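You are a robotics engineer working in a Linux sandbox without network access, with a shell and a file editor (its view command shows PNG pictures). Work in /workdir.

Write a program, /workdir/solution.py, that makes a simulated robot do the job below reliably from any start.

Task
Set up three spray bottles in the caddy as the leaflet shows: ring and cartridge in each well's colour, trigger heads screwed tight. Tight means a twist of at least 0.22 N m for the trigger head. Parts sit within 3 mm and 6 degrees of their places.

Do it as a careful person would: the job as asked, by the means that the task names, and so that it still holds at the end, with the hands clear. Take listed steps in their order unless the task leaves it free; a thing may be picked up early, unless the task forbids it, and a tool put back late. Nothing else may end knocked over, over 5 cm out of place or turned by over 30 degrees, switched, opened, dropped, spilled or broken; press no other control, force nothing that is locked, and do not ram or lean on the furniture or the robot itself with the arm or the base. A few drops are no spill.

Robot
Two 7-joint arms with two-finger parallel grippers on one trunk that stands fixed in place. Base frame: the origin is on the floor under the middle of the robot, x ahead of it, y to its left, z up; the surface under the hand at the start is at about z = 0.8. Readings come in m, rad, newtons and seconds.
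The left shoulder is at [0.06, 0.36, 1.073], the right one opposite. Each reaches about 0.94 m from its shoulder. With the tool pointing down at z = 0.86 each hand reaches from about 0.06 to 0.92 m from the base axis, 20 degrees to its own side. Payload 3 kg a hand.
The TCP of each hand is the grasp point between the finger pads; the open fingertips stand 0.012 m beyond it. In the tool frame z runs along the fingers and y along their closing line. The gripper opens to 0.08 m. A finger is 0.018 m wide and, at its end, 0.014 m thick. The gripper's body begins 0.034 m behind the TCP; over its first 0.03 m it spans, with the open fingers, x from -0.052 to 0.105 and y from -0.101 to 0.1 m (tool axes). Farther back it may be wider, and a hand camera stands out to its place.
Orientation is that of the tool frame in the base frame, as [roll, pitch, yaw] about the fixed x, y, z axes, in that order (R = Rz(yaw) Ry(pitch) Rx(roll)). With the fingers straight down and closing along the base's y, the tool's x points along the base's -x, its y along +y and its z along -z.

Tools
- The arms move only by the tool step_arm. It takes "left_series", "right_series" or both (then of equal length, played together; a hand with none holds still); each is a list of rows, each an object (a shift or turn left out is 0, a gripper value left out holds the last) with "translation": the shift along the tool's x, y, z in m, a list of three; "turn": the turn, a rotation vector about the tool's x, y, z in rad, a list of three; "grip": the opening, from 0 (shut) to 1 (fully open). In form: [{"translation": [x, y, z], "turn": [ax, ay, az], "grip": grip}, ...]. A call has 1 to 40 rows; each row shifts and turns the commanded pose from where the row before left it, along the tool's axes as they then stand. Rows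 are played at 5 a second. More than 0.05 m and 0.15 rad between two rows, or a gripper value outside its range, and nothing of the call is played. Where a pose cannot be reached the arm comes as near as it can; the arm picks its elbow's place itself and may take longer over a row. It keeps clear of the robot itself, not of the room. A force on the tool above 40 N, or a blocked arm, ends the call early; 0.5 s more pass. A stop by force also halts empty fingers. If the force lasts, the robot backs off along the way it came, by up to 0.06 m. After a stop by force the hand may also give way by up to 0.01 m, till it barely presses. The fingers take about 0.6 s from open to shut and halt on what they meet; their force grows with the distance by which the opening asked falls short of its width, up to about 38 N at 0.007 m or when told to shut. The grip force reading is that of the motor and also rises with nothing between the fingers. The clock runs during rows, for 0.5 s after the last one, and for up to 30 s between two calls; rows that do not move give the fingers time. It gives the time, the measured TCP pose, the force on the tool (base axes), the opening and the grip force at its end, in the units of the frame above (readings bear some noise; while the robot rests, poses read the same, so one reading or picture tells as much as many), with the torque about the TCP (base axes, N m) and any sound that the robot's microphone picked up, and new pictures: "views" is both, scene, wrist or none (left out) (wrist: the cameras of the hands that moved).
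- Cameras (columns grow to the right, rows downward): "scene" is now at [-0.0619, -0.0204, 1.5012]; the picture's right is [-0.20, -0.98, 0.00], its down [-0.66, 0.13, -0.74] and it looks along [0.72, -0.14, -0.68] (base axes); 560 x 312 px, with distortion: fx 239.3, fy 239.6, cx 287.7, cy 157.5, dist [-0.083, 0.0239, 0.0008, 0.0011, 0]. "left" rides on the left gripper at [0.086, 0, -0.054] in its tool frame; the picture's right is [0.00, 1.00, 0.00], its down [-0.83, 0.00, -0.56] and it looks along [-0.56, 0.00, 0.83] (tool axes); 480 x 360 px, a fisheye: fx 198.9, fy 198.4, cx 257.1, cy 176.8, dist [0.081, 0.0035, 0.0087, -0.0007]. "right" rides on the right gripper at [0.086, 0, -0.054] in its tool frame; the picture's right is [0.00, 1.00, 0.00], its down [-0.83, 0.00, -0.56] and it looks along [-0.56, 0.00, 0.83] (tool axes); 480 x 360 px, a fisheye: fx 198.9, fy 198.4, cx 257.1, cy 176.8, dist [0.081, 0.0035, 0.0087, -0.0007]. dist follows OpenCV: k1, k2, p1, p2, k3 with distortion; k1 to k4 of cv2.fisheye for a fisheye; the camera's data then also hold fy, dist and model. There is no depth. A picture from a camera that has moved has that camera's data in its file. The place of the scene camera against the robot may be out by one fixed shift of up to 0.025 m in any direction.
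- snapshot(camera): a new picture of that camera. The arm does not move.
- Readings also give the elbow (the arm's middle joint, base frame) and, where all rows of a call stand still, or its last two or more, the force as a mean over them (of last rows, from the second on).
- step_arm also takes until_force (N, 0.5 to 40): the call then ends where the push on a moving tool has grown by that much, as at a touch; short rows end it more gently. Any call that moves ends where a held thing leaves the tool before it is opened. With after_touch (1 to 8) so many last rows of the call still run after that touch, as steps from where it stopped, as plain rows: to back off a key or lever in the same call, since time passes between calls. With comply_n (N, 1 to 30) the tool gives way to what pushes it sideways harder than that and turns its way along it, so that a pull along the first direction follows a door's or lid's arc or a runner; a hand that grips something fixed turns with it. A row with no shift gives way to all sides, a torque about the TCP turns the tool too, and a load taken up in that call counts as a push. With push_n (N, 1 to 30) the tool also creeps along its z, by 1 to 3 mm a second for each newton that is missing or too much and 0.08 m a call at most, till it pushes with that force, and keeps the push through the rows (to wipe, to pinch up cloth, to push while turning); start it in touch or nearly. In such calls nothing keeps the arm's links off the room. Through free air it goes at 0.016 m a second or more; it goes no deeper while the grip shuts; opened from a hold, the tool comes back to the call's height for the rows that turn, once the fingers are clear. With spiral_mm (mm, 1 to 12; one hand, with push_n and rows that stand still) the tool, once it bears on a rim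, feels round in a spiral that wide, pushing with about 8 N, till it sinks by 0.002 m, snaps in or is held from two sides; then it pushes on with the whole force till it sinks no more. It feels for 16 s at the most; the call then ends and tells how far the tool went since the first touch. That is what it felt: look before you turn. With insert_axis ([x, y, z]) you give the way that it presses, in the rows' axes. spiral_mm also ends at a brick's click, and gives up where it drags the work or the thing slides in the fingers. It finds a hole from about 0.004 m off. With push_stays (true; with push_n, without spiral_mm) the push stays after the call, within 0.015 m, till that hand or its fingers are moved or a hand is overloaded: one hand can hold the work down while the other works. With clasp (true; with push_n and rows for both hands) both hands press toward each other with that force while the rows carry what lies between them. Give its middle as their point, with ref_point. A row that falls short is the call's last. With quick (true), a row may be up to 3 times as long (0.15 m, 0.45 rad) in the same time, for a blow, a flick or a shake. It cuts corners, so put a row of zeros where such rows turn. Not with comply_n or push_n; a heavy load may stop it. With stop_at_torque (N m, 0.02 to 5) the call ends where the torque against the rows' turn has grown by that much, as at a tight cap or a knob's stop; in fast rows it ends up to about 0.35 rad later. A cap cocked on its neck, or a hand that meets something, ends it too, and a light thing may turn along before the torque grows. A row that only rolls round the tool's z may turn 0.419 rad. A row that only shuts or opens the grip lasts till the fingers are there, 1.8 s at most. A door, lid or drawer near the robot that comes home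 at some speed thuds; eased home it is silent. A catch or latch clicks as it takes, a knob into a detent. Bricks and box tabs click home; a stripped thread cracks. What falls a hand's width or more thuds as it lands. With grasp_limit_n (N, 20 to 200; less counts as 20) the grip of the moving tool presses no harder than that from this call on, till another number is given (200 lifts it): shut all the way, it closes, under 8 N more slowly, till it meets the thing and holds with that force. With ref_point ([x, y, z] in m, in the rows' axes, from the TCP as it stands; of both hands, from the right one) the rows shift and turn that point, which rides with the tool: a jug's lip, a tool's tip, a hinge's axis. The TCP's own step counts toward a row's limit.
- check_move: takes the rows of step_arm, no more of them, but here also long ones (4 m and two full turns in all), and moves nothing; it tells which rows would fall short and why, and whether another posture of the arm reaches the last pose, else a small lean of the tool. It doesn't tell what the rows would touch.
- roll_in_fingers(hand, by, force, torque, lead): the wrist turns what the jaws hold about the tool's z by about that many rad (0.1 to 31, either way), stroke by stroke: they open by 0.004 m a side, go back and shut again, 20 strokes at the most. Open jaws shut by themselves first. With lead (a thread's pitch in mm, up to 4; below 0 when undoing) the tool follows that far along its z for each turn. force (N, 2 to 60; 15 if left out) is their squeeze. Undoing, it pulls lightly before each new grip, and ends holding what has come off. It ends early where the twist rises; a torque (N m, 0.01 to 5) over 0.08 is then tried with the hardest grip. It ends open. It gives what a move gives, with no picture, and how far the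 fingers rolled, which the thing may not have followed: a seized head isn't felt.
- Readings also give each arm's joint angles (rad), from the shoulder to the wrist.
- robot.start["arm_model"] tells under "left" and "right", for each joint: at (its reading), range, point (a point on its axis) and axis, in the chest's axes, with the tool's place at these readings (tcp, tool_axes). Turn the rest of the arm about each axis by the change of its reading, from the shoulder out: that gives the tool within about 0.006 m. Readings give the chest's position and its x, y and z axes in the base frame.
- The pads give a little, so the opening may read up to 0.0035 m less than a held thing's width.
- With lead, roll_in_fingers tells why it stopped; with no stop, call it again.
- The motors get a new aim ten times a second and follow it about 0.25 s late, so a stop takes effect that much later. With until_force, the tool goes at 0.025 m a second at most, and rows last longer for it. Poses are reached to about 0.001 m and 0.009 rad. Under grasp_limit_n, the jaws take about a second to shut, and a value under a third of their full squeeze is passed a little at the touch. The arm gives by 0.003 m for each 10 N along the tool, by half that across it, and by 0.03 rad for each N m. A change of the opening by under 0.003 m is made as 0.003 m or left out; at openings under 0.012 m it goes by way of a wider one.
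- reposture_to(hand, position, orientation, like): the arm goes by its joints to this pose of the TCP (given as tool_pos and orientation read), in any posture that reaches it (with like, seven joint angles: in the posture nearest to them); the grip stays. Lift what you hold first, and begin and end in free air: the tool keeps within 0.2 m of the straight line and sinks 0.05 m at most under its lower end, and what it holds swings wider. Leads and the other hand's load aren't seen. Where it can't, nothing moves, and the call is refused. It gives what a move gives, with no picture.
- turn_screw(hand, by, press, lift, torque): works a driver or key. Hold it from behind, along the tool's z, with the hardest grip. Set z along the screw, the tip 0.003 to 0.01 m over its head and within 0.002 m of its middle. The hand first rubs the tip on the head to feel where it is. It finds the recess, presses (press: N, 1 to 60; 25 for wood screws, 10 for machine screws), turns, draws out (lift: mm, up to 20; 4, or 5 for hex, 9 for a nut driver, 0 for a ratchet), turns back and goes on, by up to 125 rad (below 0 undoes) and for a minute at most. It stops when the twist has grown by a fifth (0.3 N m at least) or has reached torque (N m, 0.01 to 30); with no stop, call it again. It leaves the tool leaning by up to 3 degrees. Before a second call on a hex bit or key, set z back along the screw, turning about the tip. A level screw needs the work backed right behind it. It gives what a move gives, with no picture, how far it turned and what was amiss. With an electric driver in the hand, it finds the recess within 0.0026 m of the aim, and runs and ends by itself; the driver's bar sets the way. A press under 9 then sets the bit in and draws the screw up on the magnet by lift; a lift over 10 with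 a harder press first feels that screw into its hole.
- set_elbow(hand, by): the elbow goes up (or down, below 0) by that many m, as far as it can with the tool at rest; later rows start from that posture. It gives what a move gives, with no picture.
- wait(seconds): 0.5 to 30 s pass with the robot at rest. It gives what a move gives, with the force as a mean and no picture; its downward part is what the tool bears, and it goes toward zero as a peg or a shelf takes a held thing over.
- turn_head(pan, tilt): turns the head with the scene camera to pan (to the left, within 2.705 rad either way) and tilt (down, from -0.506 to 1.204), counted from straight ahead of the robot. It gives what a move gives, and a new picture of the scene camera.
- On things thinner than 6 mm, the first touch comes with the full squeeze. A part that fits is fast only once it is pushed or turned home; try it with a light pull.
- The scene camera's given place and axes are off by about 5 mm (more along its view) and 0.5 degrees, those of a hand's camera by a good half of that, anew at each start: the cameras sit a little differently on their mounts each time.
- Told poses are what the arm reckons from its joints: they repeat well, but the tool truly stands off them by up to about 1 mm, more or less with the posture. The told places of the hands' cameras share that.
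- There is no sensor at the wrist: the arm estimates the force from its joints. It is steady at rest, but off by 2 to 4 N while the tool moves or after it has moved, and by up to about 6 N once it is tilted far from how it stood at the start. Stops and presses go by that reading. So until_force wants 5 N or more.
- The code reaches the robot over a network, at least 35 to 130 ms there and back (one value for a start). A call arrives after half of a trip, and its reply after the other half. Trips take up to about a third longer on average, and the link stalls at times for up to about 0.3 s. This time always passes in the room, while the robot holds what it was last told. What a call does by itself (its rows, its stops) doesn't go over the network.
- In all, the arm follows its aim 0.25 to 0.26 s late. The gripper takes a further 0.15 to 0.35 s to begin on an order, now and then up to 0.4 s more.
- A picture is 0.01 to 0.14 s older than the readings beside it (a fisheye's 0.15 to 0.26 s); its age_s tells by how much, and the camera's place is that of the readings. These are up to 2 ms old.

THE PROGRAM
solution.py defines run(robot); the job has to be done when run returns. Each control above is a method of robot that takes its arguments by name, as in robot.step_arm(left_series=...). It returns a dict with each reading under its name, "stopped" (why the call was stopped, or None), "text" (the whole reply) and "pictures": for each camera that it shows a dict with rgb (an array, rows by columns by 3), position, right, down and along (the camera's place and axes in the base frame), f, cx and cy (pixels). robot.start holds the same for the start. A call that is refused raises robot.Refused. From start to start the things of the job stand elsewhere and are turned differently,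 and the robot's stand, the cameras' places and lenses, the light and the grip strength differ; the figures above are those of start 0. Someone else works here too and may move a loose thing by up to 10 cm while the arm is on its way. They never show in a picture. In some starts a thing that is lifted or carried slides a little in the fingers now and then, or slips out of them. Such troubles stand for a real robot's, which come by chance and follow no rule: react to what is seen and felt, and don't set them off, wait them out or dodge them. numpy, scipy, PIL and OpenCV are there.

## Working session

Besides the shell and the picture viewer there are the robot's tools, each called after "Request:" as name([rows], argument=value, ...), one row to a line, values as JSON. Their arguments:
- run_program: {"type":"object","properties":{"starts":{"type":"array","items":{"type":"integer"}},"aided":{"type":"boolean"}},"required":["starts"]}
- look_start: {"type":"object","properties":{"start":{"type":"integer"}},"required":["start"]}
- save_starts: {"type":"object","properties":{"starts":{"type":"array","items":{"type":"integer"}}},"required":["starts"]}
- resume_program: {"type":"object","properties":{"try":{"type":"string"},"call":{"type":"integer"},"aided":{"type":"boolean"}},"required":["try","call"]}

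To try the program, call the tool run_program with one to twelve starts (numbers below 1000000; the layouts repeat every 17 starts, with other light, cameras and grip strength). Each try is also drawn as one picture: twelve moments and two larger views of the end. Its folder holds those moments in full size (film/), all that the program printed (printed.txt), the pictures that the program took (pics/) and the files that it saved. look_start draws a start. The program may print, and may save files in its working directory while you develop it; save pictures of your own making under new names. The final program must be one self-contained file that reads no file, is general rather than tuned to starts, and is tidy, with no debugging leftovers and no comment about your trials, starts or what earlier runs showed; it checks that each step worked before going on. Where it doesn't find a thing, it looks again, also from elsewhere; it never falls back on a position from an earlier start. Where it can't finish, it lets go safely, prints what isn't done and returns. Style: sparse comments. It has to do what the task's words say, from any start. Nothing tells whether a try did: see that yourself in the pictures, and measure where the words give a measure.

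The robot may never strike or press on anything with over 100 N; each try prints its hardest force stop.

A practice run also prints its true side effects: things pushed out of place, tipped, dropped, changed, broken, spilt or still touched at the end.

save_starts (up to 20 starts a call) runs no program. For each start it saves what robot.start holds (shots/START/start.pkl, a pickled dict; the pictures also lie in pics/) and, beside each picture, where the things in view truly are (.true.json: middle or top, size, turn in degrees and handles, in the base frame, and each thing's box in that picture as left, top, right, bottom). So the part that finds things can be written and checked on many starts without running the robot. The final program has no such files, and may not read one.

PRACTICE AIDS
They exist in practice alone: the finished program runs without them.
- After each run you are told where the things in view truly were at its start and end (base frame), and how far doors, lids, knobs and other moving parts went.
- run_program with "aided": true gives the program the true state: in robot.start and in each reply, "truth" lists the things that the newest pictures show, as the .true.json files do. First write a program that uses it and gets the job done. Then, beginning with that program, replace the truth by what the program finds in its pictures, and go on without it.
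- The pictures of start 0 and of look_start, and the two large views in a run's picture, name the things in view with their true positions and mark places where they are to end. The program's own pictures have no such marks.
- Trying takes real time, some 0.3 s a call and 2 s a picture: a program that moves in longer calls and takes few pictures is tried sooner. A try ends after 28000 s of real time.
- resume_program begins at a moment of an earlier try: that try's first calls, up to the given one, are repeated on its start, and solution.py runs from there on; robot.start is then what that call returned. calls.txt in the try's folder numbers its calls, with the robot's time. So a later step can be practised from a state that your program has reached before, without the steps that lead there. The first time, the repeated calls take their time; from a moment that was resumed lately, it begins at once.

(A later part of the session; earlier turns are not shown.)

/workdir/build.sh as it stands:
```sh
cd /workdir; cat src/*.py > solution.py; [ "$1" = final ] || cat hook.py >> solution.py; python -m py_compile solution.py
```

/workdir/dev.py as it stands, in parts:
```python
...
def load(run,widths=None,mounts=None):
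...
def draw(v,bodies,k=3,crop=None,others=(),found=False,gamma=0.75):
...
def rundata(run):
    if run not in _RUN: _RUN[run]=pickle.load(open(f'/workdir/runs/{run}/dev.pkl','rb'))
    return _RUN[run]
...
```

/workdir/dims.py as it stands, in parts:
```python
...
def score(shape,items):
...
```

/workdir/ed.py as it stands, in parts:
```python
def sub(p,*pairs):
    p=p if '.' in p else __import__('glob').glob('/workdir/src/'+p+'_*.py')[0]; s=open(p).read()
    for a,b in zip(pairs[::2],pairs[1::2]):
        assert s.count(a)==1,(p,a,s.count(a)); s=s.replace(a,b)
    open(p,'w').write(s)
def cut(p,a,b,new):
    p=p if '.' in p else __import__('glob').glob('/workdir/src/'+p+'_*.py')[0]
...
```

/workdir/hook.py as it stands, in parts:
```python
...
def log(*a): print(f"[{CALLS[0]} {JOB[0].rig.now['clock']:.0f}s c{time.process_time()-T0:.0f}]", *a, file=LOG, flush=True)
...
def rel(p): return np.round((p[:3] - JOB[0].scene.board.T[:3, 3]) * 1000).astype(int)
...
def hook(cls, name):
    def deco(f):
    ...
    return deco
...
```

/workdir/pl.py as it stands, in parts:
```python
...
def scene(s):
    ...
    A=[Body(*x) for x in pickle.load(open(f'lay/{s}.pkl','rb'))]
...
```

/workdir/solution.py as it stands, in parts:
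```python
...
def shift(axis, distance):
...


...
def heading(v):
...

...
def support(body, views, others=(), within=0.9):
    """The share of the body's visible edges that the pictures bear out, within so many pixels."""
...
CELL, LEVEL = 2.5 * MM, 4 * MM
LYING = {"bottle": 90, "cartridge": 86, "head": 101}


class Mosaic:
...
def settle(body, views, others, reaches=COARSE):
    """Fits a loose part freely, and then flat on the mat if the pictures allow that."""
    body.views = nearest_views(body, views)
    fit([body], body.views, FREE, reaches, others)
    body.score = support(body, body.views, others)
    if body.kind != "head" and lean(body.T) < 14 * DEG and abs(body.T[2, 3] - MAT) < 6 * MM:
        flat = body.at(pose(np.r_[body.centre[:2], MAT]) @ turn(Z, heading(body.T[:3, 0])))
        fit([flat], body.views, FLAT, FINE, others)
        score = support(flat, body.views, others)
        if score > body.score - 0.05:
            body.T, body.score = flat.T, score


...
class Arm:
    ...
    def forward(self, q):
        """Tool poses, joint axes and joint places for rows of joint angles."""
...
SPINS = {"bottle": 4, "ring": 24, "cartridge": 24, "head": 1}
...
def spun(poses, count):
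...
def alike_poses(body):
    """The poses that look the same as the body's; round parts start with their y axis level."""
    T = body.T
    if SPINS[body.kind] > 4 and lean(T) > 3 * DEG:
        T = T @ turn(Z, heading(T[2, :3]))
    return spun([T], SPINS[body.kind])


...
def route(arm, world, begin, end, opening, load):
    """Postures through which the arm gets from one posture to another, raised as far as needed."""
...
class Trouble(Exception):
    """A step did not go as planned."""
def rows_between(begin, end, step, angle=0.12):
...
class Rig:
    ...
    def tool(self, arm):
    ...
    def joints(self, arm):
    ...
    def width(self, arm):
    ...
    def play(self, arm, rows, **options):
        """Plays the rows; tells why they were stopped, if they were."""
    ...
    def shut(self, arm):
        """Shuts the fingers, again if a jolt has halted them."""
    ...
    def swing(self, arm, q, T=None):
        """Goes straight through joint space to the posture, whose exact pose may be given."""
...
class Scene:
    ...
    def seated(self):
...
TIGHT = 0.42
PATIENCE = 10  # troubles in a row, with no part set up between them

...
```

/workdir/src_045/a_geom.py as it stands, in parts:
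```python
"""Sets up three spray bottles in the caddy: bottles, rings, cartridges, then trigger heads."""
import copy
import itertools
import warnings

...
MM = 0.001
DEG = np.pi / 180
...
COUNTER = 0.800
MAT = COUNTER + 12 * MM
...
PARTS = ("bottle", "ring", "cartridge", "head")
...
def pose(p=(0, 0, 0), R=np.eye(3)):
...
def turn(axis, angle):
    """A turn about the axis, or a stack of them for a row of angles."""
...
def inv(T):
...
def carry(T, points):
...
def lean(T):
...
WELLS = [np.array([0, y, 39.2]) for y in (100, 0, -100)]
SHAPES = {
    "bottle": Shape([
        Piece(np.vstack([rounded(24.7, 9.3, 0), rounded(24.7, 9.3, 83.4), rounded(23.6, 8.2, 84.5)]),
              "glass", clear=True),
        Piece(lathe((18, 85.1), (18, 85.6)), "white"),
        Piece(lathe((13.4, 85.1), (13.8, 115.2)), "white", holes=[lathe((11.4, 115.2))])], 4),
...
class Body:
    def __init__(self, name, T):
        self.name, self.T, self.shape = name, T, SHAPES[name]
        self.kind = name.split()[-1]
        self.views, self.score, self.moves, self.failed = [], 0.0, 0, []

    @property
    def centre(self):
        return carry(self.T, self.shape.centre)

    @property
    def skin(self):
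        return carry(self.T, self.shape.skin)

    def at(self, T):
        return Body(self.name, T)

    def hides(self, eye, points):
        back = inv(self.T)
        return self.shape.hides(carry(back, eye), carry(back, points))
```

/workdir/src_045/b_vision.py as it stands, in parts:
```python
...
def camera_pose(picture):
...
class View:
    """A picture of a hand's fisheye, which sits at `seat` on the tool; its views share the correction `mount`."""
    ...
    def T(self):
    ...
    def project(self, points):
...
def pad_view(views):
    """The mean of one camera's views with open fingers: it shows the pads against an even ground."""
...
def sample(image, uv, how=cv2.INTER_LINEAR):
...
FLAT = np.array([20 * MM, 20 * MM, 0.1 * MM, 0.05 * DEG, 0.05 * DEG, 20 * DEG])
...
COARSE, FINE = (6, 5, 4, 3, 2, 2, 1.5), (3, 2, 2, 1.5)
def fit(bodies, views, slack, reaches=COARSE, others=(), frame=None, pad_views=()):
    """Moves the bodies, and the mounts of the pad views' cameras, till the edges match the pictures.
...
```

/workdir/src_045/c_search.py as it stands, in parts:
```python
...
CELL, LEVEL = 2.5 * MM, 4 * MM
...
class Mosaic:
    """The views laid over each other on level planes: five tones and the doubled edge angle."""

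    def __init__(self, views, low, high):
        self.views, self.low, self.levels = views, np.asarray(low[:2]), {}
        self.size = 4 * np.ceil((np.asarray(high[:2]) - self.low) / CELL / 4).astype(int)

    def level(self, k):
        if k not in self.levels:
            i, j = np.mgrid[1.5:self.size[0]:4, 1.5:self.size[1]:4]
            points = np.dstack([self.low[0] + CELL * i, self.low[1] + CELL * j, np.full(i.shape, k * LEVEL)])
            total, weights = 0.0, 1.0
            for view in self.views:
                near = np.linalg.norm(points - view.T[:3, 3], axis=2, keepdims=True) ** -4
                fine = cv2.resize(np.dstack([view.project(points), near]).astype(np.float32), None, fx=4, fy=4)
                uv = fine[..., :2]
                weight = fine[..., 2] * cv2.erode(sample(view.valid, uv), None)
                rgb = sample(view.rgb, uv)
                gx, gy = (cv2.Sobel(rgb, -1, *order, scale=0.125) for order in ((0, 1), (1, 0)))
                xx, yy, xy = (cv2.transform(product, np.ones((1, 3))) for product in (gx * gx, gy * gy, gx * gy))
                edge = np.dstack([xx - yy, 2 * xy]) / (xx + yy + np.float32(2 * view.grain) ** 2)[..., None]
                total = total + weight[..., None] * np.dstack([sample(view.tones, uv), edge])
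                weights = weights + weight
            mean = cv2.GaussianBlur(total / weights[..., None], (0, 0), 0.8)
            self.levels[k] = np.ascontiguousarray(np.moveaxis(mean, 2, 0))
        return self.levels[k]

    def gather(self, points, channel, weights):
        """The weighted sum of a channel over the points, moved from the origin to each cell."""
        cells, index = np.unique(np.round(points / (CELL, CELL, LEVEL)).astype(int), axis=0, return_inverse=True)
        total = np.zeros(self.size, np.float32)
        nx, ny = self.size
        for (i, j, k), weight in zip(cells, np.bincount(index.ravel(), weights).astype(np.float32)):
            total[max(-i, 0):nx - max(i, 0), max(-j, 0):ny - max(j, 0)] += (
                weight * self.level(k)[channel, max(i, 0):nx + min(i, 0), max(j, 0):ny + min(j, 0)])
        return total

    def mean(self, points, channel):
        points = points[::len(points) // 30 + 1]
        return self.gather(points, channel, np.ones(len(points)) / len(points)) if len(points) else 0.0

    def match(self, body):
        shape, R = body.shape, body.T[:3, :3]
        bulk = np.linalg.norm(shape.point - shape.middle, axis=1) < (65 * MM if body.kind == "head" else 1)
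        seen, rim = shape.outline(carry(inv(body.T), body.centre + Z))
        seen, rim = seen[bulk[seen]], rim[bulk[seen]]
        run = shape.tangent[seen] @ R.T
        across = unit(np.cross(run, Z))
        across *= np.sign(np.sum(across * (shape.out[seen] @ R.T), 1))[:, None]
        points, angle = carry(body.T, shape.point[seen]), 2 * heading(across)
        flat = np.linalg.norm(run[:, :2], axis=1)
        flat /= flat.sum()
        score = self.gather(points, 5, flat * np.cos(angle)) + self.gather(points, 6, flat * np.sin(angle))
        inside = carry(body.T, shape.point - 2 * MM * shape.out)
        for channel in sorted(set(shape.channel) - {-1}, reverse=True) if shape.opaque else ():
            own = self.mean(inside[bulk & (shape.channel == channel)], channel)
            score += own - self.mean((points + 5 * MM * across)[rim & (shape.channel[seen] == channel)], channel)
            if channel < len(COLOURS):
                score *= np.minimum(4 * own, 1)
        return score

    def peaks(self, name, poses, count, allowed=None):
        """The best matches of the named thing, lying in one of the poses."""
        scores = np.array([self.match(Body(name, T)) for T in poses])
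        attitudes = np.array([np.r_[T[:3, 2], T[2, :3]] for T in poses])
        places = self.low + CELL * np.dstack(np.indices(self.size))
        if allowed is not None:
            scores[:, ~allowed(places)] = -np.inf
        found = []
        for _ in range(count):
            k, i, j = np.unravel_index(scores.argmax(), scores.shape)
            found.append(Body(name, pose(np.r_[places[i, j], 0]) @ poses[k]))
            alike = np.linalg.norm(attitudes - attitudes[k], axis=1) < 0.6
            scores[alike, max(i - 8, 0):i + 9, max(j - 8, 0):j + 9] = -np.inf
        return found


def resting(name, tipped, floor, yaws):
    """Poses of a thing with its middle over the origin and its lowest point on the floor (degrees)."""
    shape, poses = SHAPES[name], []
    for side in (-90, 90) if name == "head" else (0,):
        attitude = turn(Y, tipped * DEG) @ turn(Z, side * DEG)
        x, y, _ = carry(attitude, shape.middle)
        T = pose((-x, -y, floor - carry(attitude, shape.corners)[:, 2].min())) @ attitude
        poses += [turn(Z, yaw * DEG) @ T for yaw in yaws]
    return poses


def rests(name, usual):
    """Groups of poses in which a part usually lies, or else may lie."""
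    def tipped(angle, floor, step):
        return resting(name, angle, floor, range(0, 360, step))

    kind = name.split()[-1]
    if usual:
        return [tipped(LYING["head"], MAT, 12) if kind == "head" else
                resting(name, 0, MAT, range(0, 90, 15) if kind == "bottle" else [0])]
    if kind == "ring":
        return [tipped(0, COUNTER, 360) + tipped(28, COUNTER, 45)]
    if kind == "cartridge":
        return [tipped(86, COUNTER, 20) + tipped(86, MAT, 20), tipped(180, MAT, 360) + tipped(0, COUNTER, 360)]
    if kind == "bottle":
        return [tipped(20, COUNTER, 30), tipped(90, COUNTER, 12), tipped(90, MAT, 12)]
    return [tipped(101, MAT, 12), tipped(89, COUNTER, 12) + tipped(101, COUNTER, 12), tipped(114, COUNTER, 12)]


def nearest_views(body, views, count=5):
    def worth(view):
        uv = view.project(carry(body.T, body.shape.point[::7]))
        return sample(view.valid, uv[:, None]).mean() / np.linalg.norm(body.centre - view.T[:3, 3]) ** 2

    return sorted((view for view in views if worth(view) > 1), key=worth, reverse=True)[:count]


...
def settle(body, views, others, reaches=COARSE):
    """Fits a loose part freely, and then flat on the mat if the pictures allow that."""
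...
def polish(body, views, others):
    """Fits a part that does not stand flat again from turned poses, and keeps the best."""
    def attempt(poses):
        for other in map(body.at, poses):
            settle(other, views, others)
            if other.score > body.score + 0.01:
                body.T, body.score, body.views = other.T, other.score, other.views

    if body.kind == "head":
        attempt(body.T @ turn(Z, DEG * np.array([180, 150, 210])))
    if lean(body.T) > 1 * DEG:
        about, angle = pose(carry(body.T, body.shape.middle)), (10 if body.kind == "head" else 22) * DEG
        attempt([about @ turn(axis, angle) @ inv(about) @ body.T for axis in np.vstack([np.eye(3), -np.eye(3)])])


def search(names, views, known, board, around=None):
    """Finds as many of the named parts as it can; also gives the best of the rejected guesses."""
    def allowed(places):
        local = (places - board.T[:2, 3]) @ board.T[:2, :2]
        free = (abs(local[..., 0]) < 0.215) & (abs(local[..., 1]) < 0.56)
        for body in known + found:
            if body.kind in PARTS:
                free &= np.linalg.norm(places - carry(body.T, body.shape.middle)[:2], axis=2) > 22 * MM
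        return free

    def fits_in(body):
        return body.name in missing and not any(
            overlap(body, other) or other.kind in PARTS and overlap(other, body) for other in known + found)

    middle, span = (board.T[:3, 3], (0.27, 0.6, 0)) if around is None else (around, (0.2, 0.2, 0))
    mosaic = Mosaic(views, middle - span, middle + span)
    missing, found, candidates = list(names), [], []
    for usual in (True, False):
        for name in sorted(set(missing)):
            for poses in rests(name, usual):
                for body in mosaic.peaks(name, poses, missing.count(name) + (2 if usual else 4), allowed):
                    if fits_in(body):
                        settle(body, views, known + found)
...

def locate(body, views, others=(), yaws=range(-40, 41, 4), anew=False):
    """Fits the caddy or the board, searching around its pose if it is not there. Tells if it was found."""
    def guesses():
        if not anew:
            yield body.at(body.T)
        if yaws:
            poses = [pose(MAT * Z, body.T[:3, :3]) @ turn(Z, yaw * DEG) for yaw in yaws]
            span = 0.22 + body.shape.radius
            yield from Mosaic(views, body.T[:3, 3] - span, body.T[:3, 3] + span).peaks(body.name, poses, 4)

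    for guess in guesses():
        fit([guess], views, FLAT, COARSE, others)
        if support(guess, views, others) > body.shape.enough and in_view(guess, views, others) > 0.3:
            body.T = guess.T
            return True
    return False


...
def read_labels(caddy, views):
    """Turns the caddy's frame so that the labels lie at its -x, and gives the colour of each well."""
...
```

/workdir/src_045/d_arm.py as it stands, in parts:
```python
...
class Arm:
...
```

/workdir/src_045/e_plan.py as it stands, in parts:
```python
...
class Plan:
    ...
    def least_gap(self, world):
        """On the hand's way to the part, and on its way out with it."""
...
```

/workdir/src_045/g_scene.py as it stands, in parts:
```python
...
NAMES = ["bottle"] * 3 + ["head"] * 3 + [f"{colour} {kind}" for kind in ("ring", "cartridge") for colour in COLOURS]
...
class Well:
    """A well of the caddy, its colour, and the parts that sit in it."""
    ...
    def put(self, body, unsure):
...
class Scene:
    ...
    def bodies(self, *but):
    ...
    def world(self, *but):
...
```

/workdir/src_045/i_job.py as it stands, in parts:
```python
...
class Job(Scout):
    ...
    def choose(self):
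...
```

View /workdir/runs/046_start199/film.png

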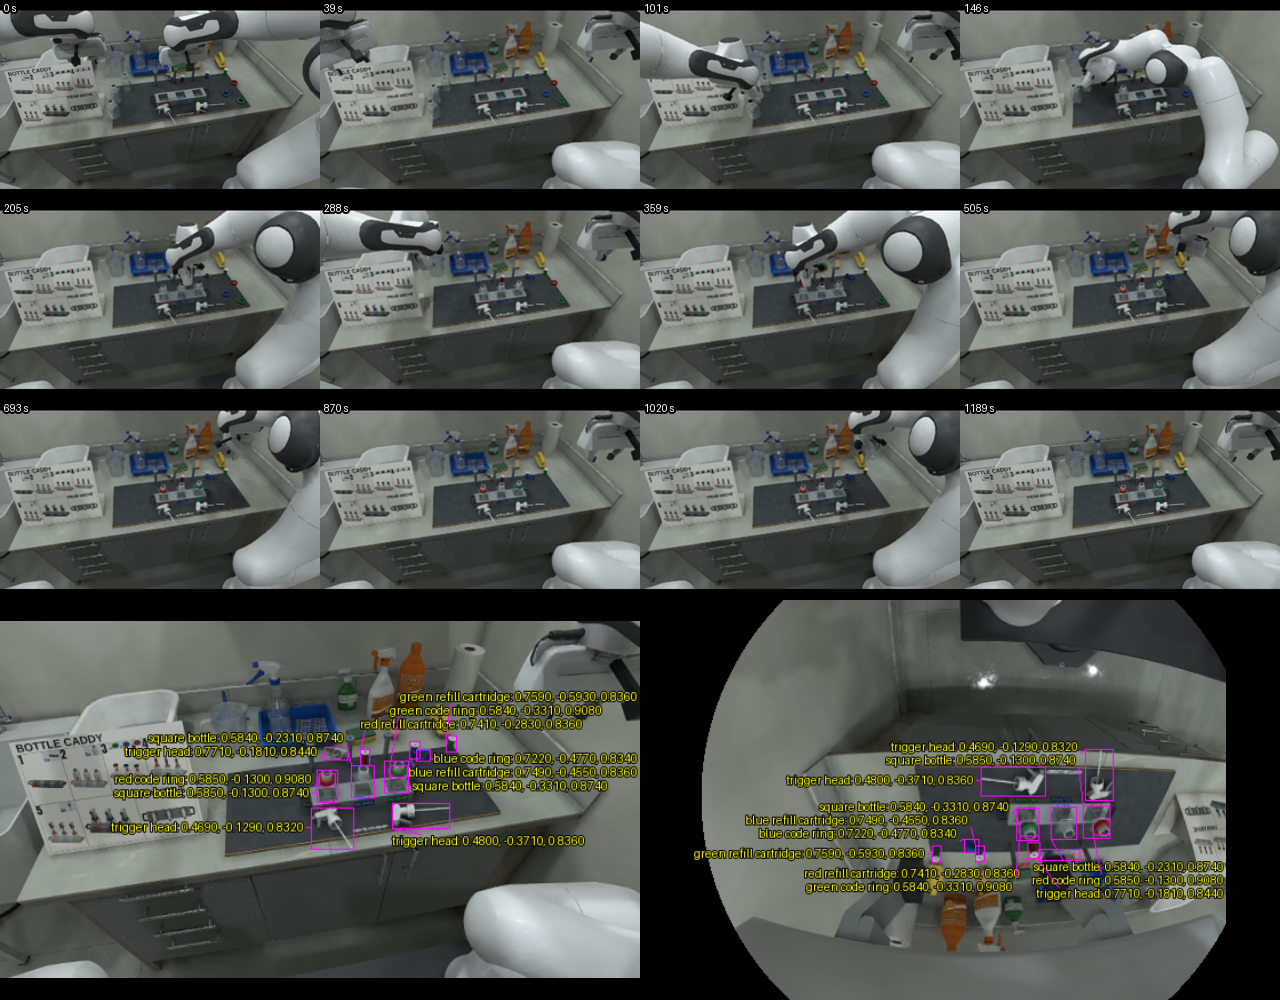

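```bash
cd /workdir && cat dev.py pl.py ed.py | cut -c1-260; python - <<'E'
import json,glob,collections
c=collections.Counter()
for f in glob.glob('shots/*/pics/*scene*.true.json')+glob.glob('shots/*/*scene*.true.json'):
    d=json.load(open(f)); d=d if isinstance(d,list) else d.get('things',d)
    for t in d:
        if 'ring' in t['name']: c[round(t.get('tilt',-1)/10)*10]+=1
print(c); print(t)
E
```

```text
import pickle,glob,os,time,sys
import numpy as np, cv2
np.set_printoptions(suppress=True,linewidth=200,precision=4)
for f in sorted(glob.glob('/workdir/src/*.py')): exec(compile(open(f).read(),f,'exec'))
from vw import sheet
SEAT0=pose((.0862,0,-.0542),Rotation.from_matrix(np.c_[[0,1,0],[-.829,0,-.559],[-.559,0,.829]]).as_matrix())@turn(X,-.2*DEG)
def load(run,widths=None,mounts=None):
    if isinstance(run,int): run=os.path.basename((glob.glob(f'/workdir/runs/018_start{run}')+glob.glob(f'/workdir/runs/019_start{run}'))[0])
    S=pickle.load(open(f'/workdir/runs/{run}/shots.pkl','rb'))
    M=mounts or {'left':np.zeros(6),'right':np.zeros(6)}
    V=[]
    for i,s in enumerate(S):
        v=View(s,pose(*s['tool']),0.08 if widths is None else widths[i],SEAT0,M[s['hand']]); v.raw=s['rgb']; v.tag=s['tag']; v.truth=s['truth']; v.hand=s['hand']; V.append(v)
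    th={(t['name'],tuple(t['centre'])):t for s in S for t in (s['truth'] or [])}
    return V,M,list(th.values())
def draw(v,bodies,k=3,crop=None,others=(),found=False,gamma=0.75):
    im=cv2.resize((255*np.clip(v.rgb/1.3,0,1)**gamma).astype(np.uint8),None,fx=k,fy=k,interpolation=cv2.INTER_CUBIC)
    for b in bodies:
        e=Edges(b,v,2,[o for o in list(bodies)+list(others) if o is not b])
        if not e.count: continue
        for p,n,m,t in zip(e.uv,e.normal,e.miss,e.trust):
            cv2.circle(im,tuple(np.round(((p+.5)*k-.5)*4).astype(int)),3,(255,255,0) if t*np.exp(-(m/.9)**2)>.4 else (255,0,255),-1,shift=2)
    if crop is not None:
        c,r=crop; c=v.project(np.array(c)); im=cv2.getRectSubPix(im,(int(2*r*k),int(2*r*k)),tuple(map(float,c*k)))
    return im
def undump(d):
    def B(x):
        b = Body(x[0], x[1]); b.moves = x[2]; return b
    fixed = [B(x) for x in d["fixed"]]; sc = Scene(B(d["board"]), fixed[0]); sc.fixed, sc.zones = fixed, d["zones"]
    sc.loose = [B(x) for x in d["loose"]]
    for place, colour, parts in d["wells"]:
        w = Well(sc.caddy, place, colour); w.parts = {b.kind: b for b in map(B, parts)}; sc.wells.append(w)
    return sc
_RUN={}
def rundata(run):
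    if run not in _RUN: _RUN[run]=pickle.load(open(f'/workdir/runs/{run}/dev.pkl','rb'))
    return _RUN[run]
def shot(run,i):
    s=rundata(run)[1][i]; p=dict(s['picture']); p['rgb']=cv2.imdecode(p['rgb'],1)
    m=np.zeros(6) if not s['scene'] else s['scene']['mounts'][s['hand']=='left'].copy()
    v=View(p,s['tool'],s['width'],s.get('seat',SEAT0),m); v.raw=p['rgb']; v.truth=s['truth']; v.hand=s['hand']; v.call=s['call']
    v.scene=undump(s['scene']) if s['scene'] else None
    v.held=Body(s['held'][0],s['tool']@s['held'][1]) if s['held'] else None
    return v
_CAL={}
def recal(run):
    if run not in _CAL:
        M={'left':np.zeros(6),'right':np.zeros(6)}; sc=undump(rundata(run)[0][0]); V=[shot(run,i) for i in range(1,11)]
        for v in V: v.mount=M[v.hand]
        pv=[pad_view([v for v in V if v.hand==h]) for h in M]
        for r in (COARSE,FINE): fit([sc.caddy,sc.board],V,FLAT,r,pad_views=pv)
        _CAL[run]=M
    return _CAL[run]
def cshot(run,i):
    v=shot(run,i); v.mount=recal(run)[v.hand]; return v
KEY={"caddy": "bottle caddy", "board": "bottle caddy board", "bottle": "square bottle", "head": "trigger head"}
def true_of(b,truth):
    key=KEY.get(b.name); L=[t for t in truth or [] if (t["name"] == key if key else t["name"].startswith(b.name.split()[0]) and t["name"].endswith(b.kind))]
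    return min(L,key=lambda t:np.linalg.norm(b.centre-t['centre'])) if L else None
from dims import *
def scene(s):
    st=pickle.load(open(f'shots/{s}/start.pkl','rb')); arms=[Arm(k,st) for k in ('right','left')]
    A=[Body(*x) for x in pickle.load(open(f'lay/{s}.pkl','rb'))]
    sc=Scene(A[0],A[1]); sc.fixed.append(A[2]); sc.loose=A[3:]; sc.wells=[Well(A[1],p,c) for p,c in zip(WELLS,('red','blue','green'))]
    return arms,sc
def at(sc,x,y): return min(sc.loose,key=lambda b:np.linalg.norm((b.centre-sc.board.T[:3,3])[:2]*1000-(x,y)))
def why(arms,w,poses,holds,n=6,rise=0):
    T=(poses[:,None]@holds.T[None]).reshape(-1,4,4); op=np.tile(holds.opening,len(poses)); k=T[:,2,2]<.2; T=T[k]; op=op[k]
    f,z=w.room_gaps(T,op); g=hand_gaps(w.points,T,op,HOVER); g0=hand_gaps(w.points,T,op)
    for i in np.argsort(-np.minimum(np.where(f>.001,1,f),np.minimum(z,g)))[:n]:
        o=''
        for a in arms:
            q,s=a.solve(T[i:i+1]); o+=f' {a.side[0]} {s[0]:.1f} arm {w.arm_gaps(a,q)[0]*1000:.0f} hov {a.inverse(T[i:i+1]@pose(-HOVER*Z),q,6)[1][0]*1000:.1f}'
        print(f'floor {f[i]*1000:.1f} zone {z[i]*1000:.0f} gap {g[i]*1000:.1f} ({g0[i]*1000:.1f}) z {np.round(T[i,:3,2],2)} x {np.round(T[i,:3,0],2)}',o)
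def top(sc,T=None,opening=.045,k=1.0,box=(-210,260,-260,260)):
    im=np.full((int((box[1]-box[0])*k),int((box[3]-box[2])*k),3),235,np.uint8); B=sc.board.T[:3,3]
    def poly(P,col,fill=True):
        P=(P-B)*1000; h=cv2.convexHull((np.c_[box[3]-P[:,1],box[1]-P[:,0]]*k*8).astype(np.int32))
        cv2.fillConvexPoly(im,h,col,cv2.LINE_AA,3) if fill else cv2.polylines(im,[h],True,col,1,cv2.LINE_AA,3)
    col=dict(red=(220,40,40),green=(30,160,60),blue=(40,80,230),white=(255,255,255),grey=(150,150,150),dark=(70,70,70),glass=(170,200,210))
    for b in [sc.board]+sc.bodies():
        for p in b.shape.pieces: poly(carry(b.T,p.corners),(190,190,170) if b.name=='caddy' else (0,0,0) if b.name=='board' and p.tone=='grey' else col[p.tone])
    if T is not None:
        for bx in HAND: poly(carry(T,block(*bx)),(255,140,0),False)
        for sg in (1,-1): poly(carry(T,(block(*FINGER[0])+Y*opening/2)*(1,sg,1)),(255,0,255),False)
    return im
def sub(p,*pairs):
    p=p if '.' in p else __import__('glob').glob('/workdir/src/'+p+'_*.py')[0]; s=open(p).read()
    for a,b in zip(pairs[::2],pairs[1::2]):
        assert s.count(a)==1,(p,a,s.count(a)); s=s.replace(a,b)
    open(p,'w').write(s)
def cut(p,a,b,new):
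    p=p if '.' in p else __import__('glob').glob('/workdir/src/'+p+'_*.py')[0]
    s=open(p).read(); i=s.index(a); j=s.index(b,i) if b else len(s); open(p,'w').write(s[:i]+new+s[j:])
Counter({0: 43, 30: 7, 20: 4})
{'name': 'bottle caddy leaflet', 'centre': [0.698, 0.424, 0.933], 'size': [0.42, 0.193, 0.265], 'yaw': -90.0, 'tilt': 0, 'foot_top_z': [0.8, 1.065], 'box': [61, 99, 199, 188]}
```

```bash
cd /workdir && cat > fin.py <<'E'
from dev import *
import json
from PIL import Image
def fviews(run):
    d=f'runs/{run}/pics'; M={'left':np.zeros(6),'right':np.zeros(6)}; out={}
    seat=rundata('044_start166')[1][0]['seat']
    def mk(i,opening=0.08):
        f=glob.glob(f'{d}/{i:03d}_*.json')[0]; p=json.load(open(f)); p['rgb']=np.array(Image.open(f[:-4]+'png').convert('RGB')); h=f.split('_')[-1][:-5]
        v=View(p,camera_pose(p)@inv(seat),opening,seat,M[h]); v.hand=h; v.id=i; return v
    ids=sorted(int(os.path.basename(f).split('_')[0]) for f in glob.glob(d+'/*.json')); ids=[i for i in ids if i]
    caddy=Body('caddy',pose((0.6,-.18,MAT))); locate(caddy,[mk(ids[0])],yaws=range(-90,90,4),anew=True)
    board=Body('board',pose(caddy.T[:3,3]+35*MM*X)); V=[mk(i) for i in ids[1:11]]
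    pads=[pad_view([v for v in V if v.hand==h]) for h in M]
    fit([caddy,board],V,FLAT,pad_views=pads); locate(caddy,V); locate(board,V,[caddy],range(-8,9,2)); fit([caddy,board],V,FLAT,FINE,pad_views=pads)
    colours=read_labels(caddy,nearest_views(caddy,V)); sc=Scene(board,caddy); sc.wells=[Well(caddy,p,c) for p,c in zip(WELLS,colours)]
    return sc,mk,ids,V
E
cat > t44.py <<'E'
from fin import *
for run,ids,pt in (('046_start199',[202,205,208,211],(0.722,-0.477,0.834)),('046_start191',None,(0.691,0.139,0.889))):
    sc,mk,all_ids,V=fviews(run)
    if ids is None: ids=all_ids[-30:]
    W=[mk(i,0.05) for i in ids]; b=Body('red ring',pose(pt)); W=nearest_views(b,W,4)
    print([v.id for v in W])
    ims=[draw(v,[],3,(pt,50)) for v in W]
    cv2.imwrite(f'v/{run[-3:]}.png',np.hstack(ims)[...,::-1])
cv2.imwrite('v/a.png',np.vstack([cv2.imread('v/199.png'),cv2.imread('v/191.png')]))
E
python t44.py
```

```text
[205, 202, 208, 211]
[1239, 1233, 1280, 1277]
```

View /workdir/v/a.png

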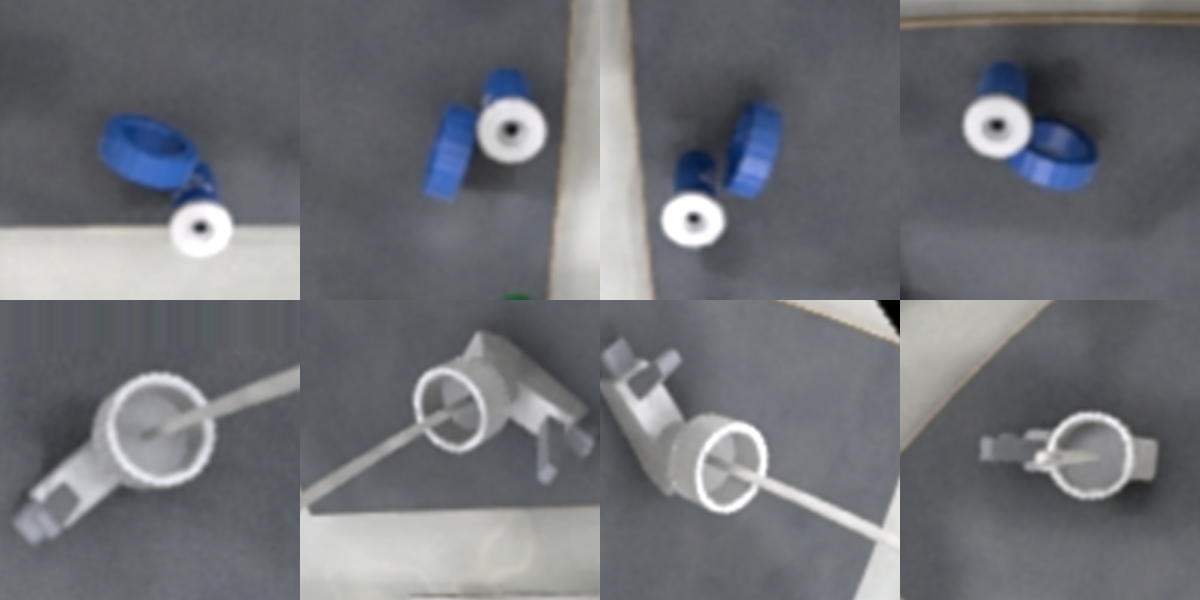

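```bash
cd /workdir && cat > e46.py <<'E'
from ed import *
sub('c','''    """The views laid over each other on level planes: five tones and the doubled edge angle."""

    def __init__(self, views, low, high):
        self.views, self.low, self.levels = views, np.asarray(low[:2]), {}
''','''    """The views laid over each other on level planes: five tones and the doubled edge angle.

    A thing is matched at its own level, or raised by each of the lifts.
    """

    def __init__(self, views, low, high, lifts=(0,)):
        self.views, self.low, self.lifts = views, np.asarray(low[:2]), lifts
        self.level, self.stack = functools.cache(self.level), functools.cache(self.stack)
''')
cut('c','    def level(self, k):','    def mean(self, points','''    def level(self, k):
        i, j = np.mgrid[1.5:self.size[0]:4, 1.5:self.size[1]:4]
        points = np.dstack([self.low[0] + CELL * i, self.low[1] + CELL * j, np.full(i.shape, k * LEVEL)])
        total, weights = 0.0, 1.0
        for view in self.views:
            near = np.linalg.norm(points - view.T[:3, 3], axis=2, keepdims=True) ** -4
            fine = cv2.resize(np.dstack([view.project(points), near]).astype(np.float32), None, fx=4, fy=4)
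            uv = fine[..., :2]
            weight = fine[..., 2] * cv2.erode(sample(view.valid, uv), None)
            rgb = sample(view.rgb, uv)
            gx, gy = (cv2.Sobel(rgb, -1, *order, scale=0.125) for order in ((0, 1), (1, 0)))
            xx, yy, xy = (cv2.transform(product, np.ones((1, 3))) for product in (gx * gx, gy * gy, gx * gy))
            edge = np.dstack([xx - yy, 2 * xy]) / (xx + yy + np.float32(2 * view.grain) ** 2)[..., None]
            total = total + weight[..., None] * np.dstack([sample(view.tones, uv), edge])
            weights = weights + weight
        return cv2.GaussianBlur(total / weights[..., None], (0, 0), 0.8)

    def stack(self, k, channel):
        return np.dstack([self.level(k + lift)[..., channel] for lift in self.lifts])

    def gather(self, points, channel, weights):
        """The weighted sum of a channel over the points, moved from the origin to each cell."""
        cells, index = np.unique(np.round(points / (CELL, CELL, LEVEL)).astype(int), axis=0, return_inverse=True)
        nx, ny = self.size
        total = np.zeros((nx, ny, len(self.lifts)), np.float32)
        for (i, j, k), weight in zip(cells, np.bincount(index.ravel(), weights).astype(np.float32)):
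            total[max(-i, 0):nx - max(i, 0), max(-j, 0):ny - max(j, 0)] += (
                weight * self.stack(k, channel)[max(i, 0):nx + min(i, 0), max(j, 0):ny + min(j, 0)])
        return total

''')
sub('c','''                score *= np.minimum(4 * own, 1)
        return score
''','''                score *= np.minimum(4 * own, 1)
        return score.max(2), score.argmax(2).astype(np.uint8)
''','''        scores = np.array([self.match(Body(name, T)) for T in poses])
''','''        scores, best_lifts = map(np.array, zip(*(self.match(Body(name, T)) for T in poses)))
''','''pose(np.r_[places[i, j], 0]) @ poses[k]''','''pose(np.r_[places[i, j], LEVEL * self.lifts[best_lifts[k, i, j]]]) @ poses[k]''')
sub('a','import copy\n','import copy\nimport functools\n')
sub('c','''def resting(name, tipped, floor, yaws):
    """Poses of a thing with its middle over the origin and its lowest point on the floor (degrees)."""
    shape, poses = SHAPES[name], []
    for side in (-90, 90) if name == "head" else (0,):
        attitude = turn(Y, tipped * DEG) @ turn(Z, side * DEG)
''','''def resting(name, tipped, floor, yaws, spins=None):
    """Poses of a thing with its middle over the origin and its lowest point on the floor (degrees)."""
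    shape, poses = SHAPES[name], []
    for spin in spins or ((-90, 90) if name == "head" else (0,)):
        attitude = turn(Y, tipped * DEG) @ turn(Z, spin * DEG)
''','''def nearest_views(''','''def tumbles(name):
    """Poses in all attitudes, for a part that has fallen."""
    kind = name.split()[-1]
    spins = range(0, {"head": 360, "bottle": 90}.get(kind, 1), 24)
    return [T for tipped in np.arange(0, 91 if kind == "ring" else 181, 22.5) for T in resting(
        name, tipped, COUNTER, np.arange(0, 359, 360 / max(round(16 * np.sin(tipped * DEG)), 1)), spins)]


def nearest_views(''')
E
python e46.py && cat > t45.py <<'E'
from fin import *
for run,ids,pt,name in (('046_start199',[202,205,208,211],(0.722,-0.477,0.834),'blue ring'),('046_start191',[1239, 1233, 1280, 1277],(0.691,0.139,0.889),'head')):
    sc,mk,all_ids,V=fviews(run); W=[mk(i,0.05) for i in ids]; pt=np.array(pt)+(.01,-.012,0); known=[sc.board,sc.caddy]
    if 'ring' in name:
        c=Body('blue cartridge',pose((.749,-.455,MAT))); settle(c,W,known); known.append(c)
    t=time.time(); m=Mosaic(W,pt-.085,pt+.085,range(0,31,3)); P=tumbles(name); B=m.peaks(name,P,30); print(len(P),time.time()-t)
    for n,b in enumerate(B):
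        o=f'{n} {b.centre} {lean(b.T)/DEG:.0f}'; settle(b,W,known)
        if b.score>.42 or n<4: print(o,'->',b.centre,f'{lean(b.T)/DEG:.0f} {b.score:.2f}')
    b=max(B,key=lambda b:b.score); polish(b,W,known); print(b.centre,lean(b.T)/DEG,b.score,time.time()-t)
E
export OMP_NUM_THREADS=1; python t45.py; python --version
```

```text
49 0.3304481506347656
0 [ 0.7166 -0.4763  0.8344] 68 -> [ 0.718  -0.4771  0.8316] 66 0.33
1 [ 0.7224 -0.4791  0.8344] 68 -> [ 0.7224 -0.4775  0.8334] 61 0.31
2 [ 0.7215 -0.479   0.8337] 90 -> [ 0.7222 -0.4779  0.8338] 89 0.60
3 [ 0.7192 -0.479   0.8317] 45 -> [ 0.7183 -0.4769  0.8318] 63 0.31
[ 0.7223 -0.4779  0.8339] 88.556579327407 0.6062785667933814 2.991790294647217
1230 8.870393514633179
0 [0.7592 0.175  0.9133] 0 -> [0.7632 0.1788 0.9115] 2 0.25
1 [0.687  0.195  0.9927] 23 -> [0.6876 0.1954 0.9927] 23 0.22
2 [0.7542 0.2115 0.8773] 0 -> [0.75   0.21   0.8767] 2 0.19
3 [0.6752 0.2141 0.9888] 23 -> [0.6749 0.2145 0.9885] 23 0.28
20 [0.7042 0.1402 0.8888] 157 -> [0.6928 0.1386 0.8872] 176 0.62
[0.692  0.1385 0.8874] 176.4033084021218 0.6681195684183234 11.089533567428589
Python 3.13.15
```

```bash
cd /workdir && cat > e47.py <<'E'
from ed import *
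sub('c','''        return [tipped(0, COUNTER, 360) + tipped(28, COUNTER, 45)]
''','''        return [tipped(0, COUNTER, 360) + tipped(28, COUNTER, 45), tipped(90, MAT, 24) + tipped(90, COUNTER, 24)]
''','''    return [tipped(101, MAT, 12), tipped(89, COUNTER, 12) + tipped(101, COUNTER, 12), tipped(114, COUNTER, 12)]
''','''    return [tipped(101, MAT, 12), tipped(89, COUNTER, 12) + tipped(101, COUNTER, 12), tipped(114, COUNTER, 12),
            tipped(180, MAT, 24)]
''')
cut('c','''    middle, span = (board.T''','''def locate(''','''    def guesses(name, usual):
        for poses in rests(name, usual):
            yield from mosaic.peaks(name, poses, missing.count(name) + (2 if usual else 4), allowed)

    def fallen(name):
        """Guesses in any attitude and at any height, about the best rejected ones."""
        for point in distinct(body.middle for body in candidates if body.name == name and fits_in(body))[:2]:
            closer = Mosaic(views, point - 0.085, point + 0.085, range(0, 31, 3))
            yield from closer.peaks(name, tumbles(name), 60, allowed)

    def sift(bodies, margin):
        for body in filter(fits_in, list(bodies)):
            settle(body, views, known + found)
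            candidates.append(body)
        candidates.sort(key=lambda body: -body.score)
        for body in candidates:
            if body.score > body.shape.enough + margin and fits_in(body):
                polish(body, views, known + found)
                found.append(body)
                missing.remove(body.name)

    middle, span = (board.T[:3, 3], (0.27, 0.6, 0)) if around is None else (around, (0.2, 0.2, 0))
    mosaic = Mosaic(views, middle - span, middle + span)
    missing, found, candidates = list(names), [], []
    for usual in (True, False):
        sift((body for name in sorted(set(missing)) for body in guesses(name, usual)), 0.12 * usual)
    if around is not None:
        sift((body for name in sorted(set(missing)) for body in fallen(name)), 0.03)
    return found, [body for body in candidates if fits_in(body)]


''')
sub('c','def search(names,','''def distinct(points):
    kept = []
    for point in points:
        if all(np.linalg.norm((point - other)[:2]) > 0.05 for other in kept):
            kept.append(point)
    return kept


def search(names,''','places - carry(body.T, body.shape.middle)[:2]','places - body.middle[:2]',
'pose(carry(body.T, body.shape.middle)), (10','pose(body.middle), (10')
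sub('a','''    @property
    def skin(self):
        return carry''','''    @property
    def middle(self):
        return carry(self.T, self.shape.middle)

    @property
    def skin(self):
        return carry''')
E
python e47.py && cat > t46.py <<'E'
from fin import *
st=pickle.load(open('runs/044_start166/start.pkl','rb')); arms=[Arm(k,st) for k in ('right','left')]
for run,ids,pt,name,stage in (('046_start199',[202,205,208,211],(0.722,-0.477,0.834),'blue ring',2),('046_start191',[1239, 1233, 1280, 1277],(0.691,0.139,0.889),'head',3)):
    sc,mk,all_ids,V=fviews(run); W=[mk(i,0.05) for i in ids]; pt=np.array(pt)+(.05,-.06,0)
    if stage==2:
        f,_=search(NAMES,V,[sc.board,sc.caddy],sc.board); sc.loose=[b for b in f if b.kind in('head','cartridge')]
    for w in sc.wells:
        for k in PARTS:
            if (k=='bottle' or k=='ring' and w.colour!='blue') if stage==2 else (k!='head' or w.colour!='red'): w.put(Body(w.name(k),w.seat(k)),False)
    t=time.time(); f,g=search(sc.missing(),W,[sc.board]+sc.bodies(),sc.board,pt); print([(b.name,b.centre,lean(b.T)/DEG,b.score) for b in f],time.time()-t)
    sc.loose+=f
    j=Job.__new__(Job); j.scene=sc; j.arms=arms; j.clear=set(); p=j.choose(); T,P=p.pick@p.hold,p.place@p.shut
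    print(p.body.name,p.goal.kind,p.arm.side,p.cost,p.rough,p.width,p.opening,p.hold[2,3],180-lean(T)/DEG,180-lean(P)/DEG,lean(p.place)/DEG,p.least_gap(sc.world(p.body)),time.time()-t)
E
export OMP_NUM_THREADS=1; python t46.py
```

```text
[('blue ring', array([ 0.7222, -0.4779,  0.8338]), np.float64(88.69263536705012), np.float64(0.6004956418294664))] 1.6176464557647705
blue cartridge mat right 2.1746730470956246 False 0.028 0.042 0.0475 0.0019568646560514935 0.0 0.0 0.0033695904143939484 4.908849239349365
[('head', array([0.692 , 0.1385, 0.8874]), np.float64(176.41730187066992), np.float64(0.6678146468246429))] 4.214270114898682
head mat left 24.043469726535196 False 0.036000000000000004 0.045 0.10250000000000001 64.75128742946261 14.000000000000057 101.0 0.0026250557538305373 5.419205904006958
```

```bash
cd /workdir && cat > e48.py <<'E'
from ed import *
sub('e','''        T = T @ turn(Z, heading(T[2, :3]))
    return spun([T], SPINS[body.kind])
''','''        T = T @ turn(Z, heading(T[2, :3]))
    return spun([T, T @ RING_FLIP] if body.kind == "ring" and lean(T) > 60 * DEG else [T], SPINS[body.kind])
''')
sub('c','''    body.score = support(body, body.views, others)
    if body.kind != "head"''','''    body.T = body.T @ RING_FLIP if body.kind == "ring" and lean(body.T) > 90 * DEG else body.T
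    body.score = support(body, body.views, others)
    if body.kind != "head"''','''LYING = {"bottle": 90, "cartridge": 86, "head": 101}
''','''LYING = {"bottle": 90, "cartridge": 86, "head": 101}
RING_FLIP = shift(Z, 12 * MM) @ turn(Y, np.pi)
''')
E
python e48.py && cat > ex/drop.py <<'E'

# ======== practice: let parts fall on purpose, to test the recovery
PD = dict(bottle=0.35, ring=0.6, cartridge=0.5, head=0.35); DROPS = []; RNG = []; FAILS = [0]; TRUTH = {}
@hook(Scout, "go")
def _(old, self, arm, T, q):
    if self.grip is None or arm is not self.plan.arm: return old(self, arm, T, q)
    if not RNG: RNG.append(np.random.default_rng(int(abs(self.scene.board.T[:2, 3].sum()) * 1e8) % 99991))
    r, body, rig = RNG[0], self.plan.body, self.rig
    if r.random() > PD[body.kind] or DROPS.count(body.kind) >= 3 or len(self.tried) > 1: return old(self, arm, T, q)
    begin = rig.joints(arm); stops = route(arm, self.scene.world(), begin, q, rig.width(arm), self.load(arm))
    if not stops: return old(self, arm, T, q)
    stops = [begin, *stops]; L = np.cumsum([0] + [abs(b - a).max() for a, b in zip(stops, stops[1:])]); s = r.random() * L[-1] * 0.9
    at = lambda s: np.array([np.interp(s, L, c) for c in np.transpose(stops)])
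    for via, l in zip(stops[1:], L[1:]):
        if l < s: rig.swing(arm, via)
    rig.swing(arm, at(s)); DROPS.append(body.kind)
    P = arm.forward(np.array([at(min(s + 0.05 * k, L[-1])) for k in range(1, 5)]))[0]
    rows = [row for a, b in zip([rig.tool(arm), *P], P) for row in rows_between(a, b, 0.045, 0.14)] + [{}, {}]
    log("DROP", body.name, rel(carry(rig.tool(arm) @ self.grip, body.shape.centre)), f"tilt {lean(rig.tool(arm) @ self.grip)/DEG:.0f}")
    rows[0]["grip"] = min(rig.width(arm) / 0.08 + 0.2, 1.0); rig.play(arm, rows); rig.play(arm, [{"grip": 1.0}, {}, {}, {}]); rig.shut(arm)
    raise Trouble("dropped on purpose")
@hook(Rig, "look")
def _(old, self, arm):
    v = old(self, arm)
    for t in self.robot.last.get("truth") or []: TRUTH[(t["name"], *np.round(t["centre"], 2))] = t
    return v
@hook(Scout, "review")
def _(old, self, *a):
    TRUTH.clear(); n = len(SHOTS); before = self.scene.missing(); old(self, *a); sc = self.scene
    known = sc.loose + sc.seated()
    odd = [t for t in TRUTH.values() if t["name"].split()[-1] in PARTS and min(np.linalg.norm(b.centre - t["centre"]) for b in known) > 0.008]
    new = [b for b in sc.loose if b.name in before]
    log(f"REVIEW #{n}-{len(SHOTS)-1}", "local" if a and a[0] is not None else "all", "missing", sc.missing(), "| unknown:", *[f"{t['name']} {rel(np.array(t['centre']))} t{t['tilt']}" for t in odd],
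        "| new:", *[f"{b.name} {rel(b.centre)} t{lean(b.T)/DEG:.0f}" for b in new])
@hook(Scout, "sits")
def _(old, self, body, views): return getattr(body, "ghost", False) or old(self, body, views)
@hook(Job, "choose")
def _(old, self):
    try: p = old(self); FAILS[0] = 0; return p
    except Trouble as t:
        FAILS[0] += 1; sc = self.scene; kind = sc.stage()
        if FAILS[0] >= (2 if "missing" in str(t) else 4):
            log("LOST", kind, t); print("LOST", kind); FAILS[0] = 0
            if kind in ("bottle", "head"): globals()["PATIENCE"] = 0
            for w in sc.wells:
                if kind in ("ring", "cartridge") and kind not in w.parts:
                    sc.fixed += [b for b in sc.loose if b.name == w.name(kind)]; sc.loose = [b for b in sc.loose if b.name != w.name(kind)]
                    g = Body(w.name(kind), w.seat(kind)); g.ghost = True; w.put(g, False)
        raise
E
sh build.sh && cat ex/drop.py >> solution.py && python -m py_compile solution.py && export OMP_NUM_THREADS=1 && python t46.py
```

```text
[('blue ring', array([ 0.7222, -0.4779,  0.8338]), np.float64(88.69263536705012), np.float64(0.6004956418294664))] 1.7648131847381592
blue ring well right 22.019017027723145 False 0.044 0.058 0.0168492424049175 46.307364632949856 45.034434970031214 0.04829031781295878 0.002530224621295929 1.8824946880340576
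[('head', array([0.692 , 0.1385, 0.8874]), np.float64(176.41730187066992), np.float64(0.6678146468246429))] 4.3329761028289795
head mat left 24.043469726535196 False 0.036000000000000004 0.045 0.10250000000000001 64.75128742946261 14.000000000000057 101.0 0.0026250557538305373 5.577277660369873
```

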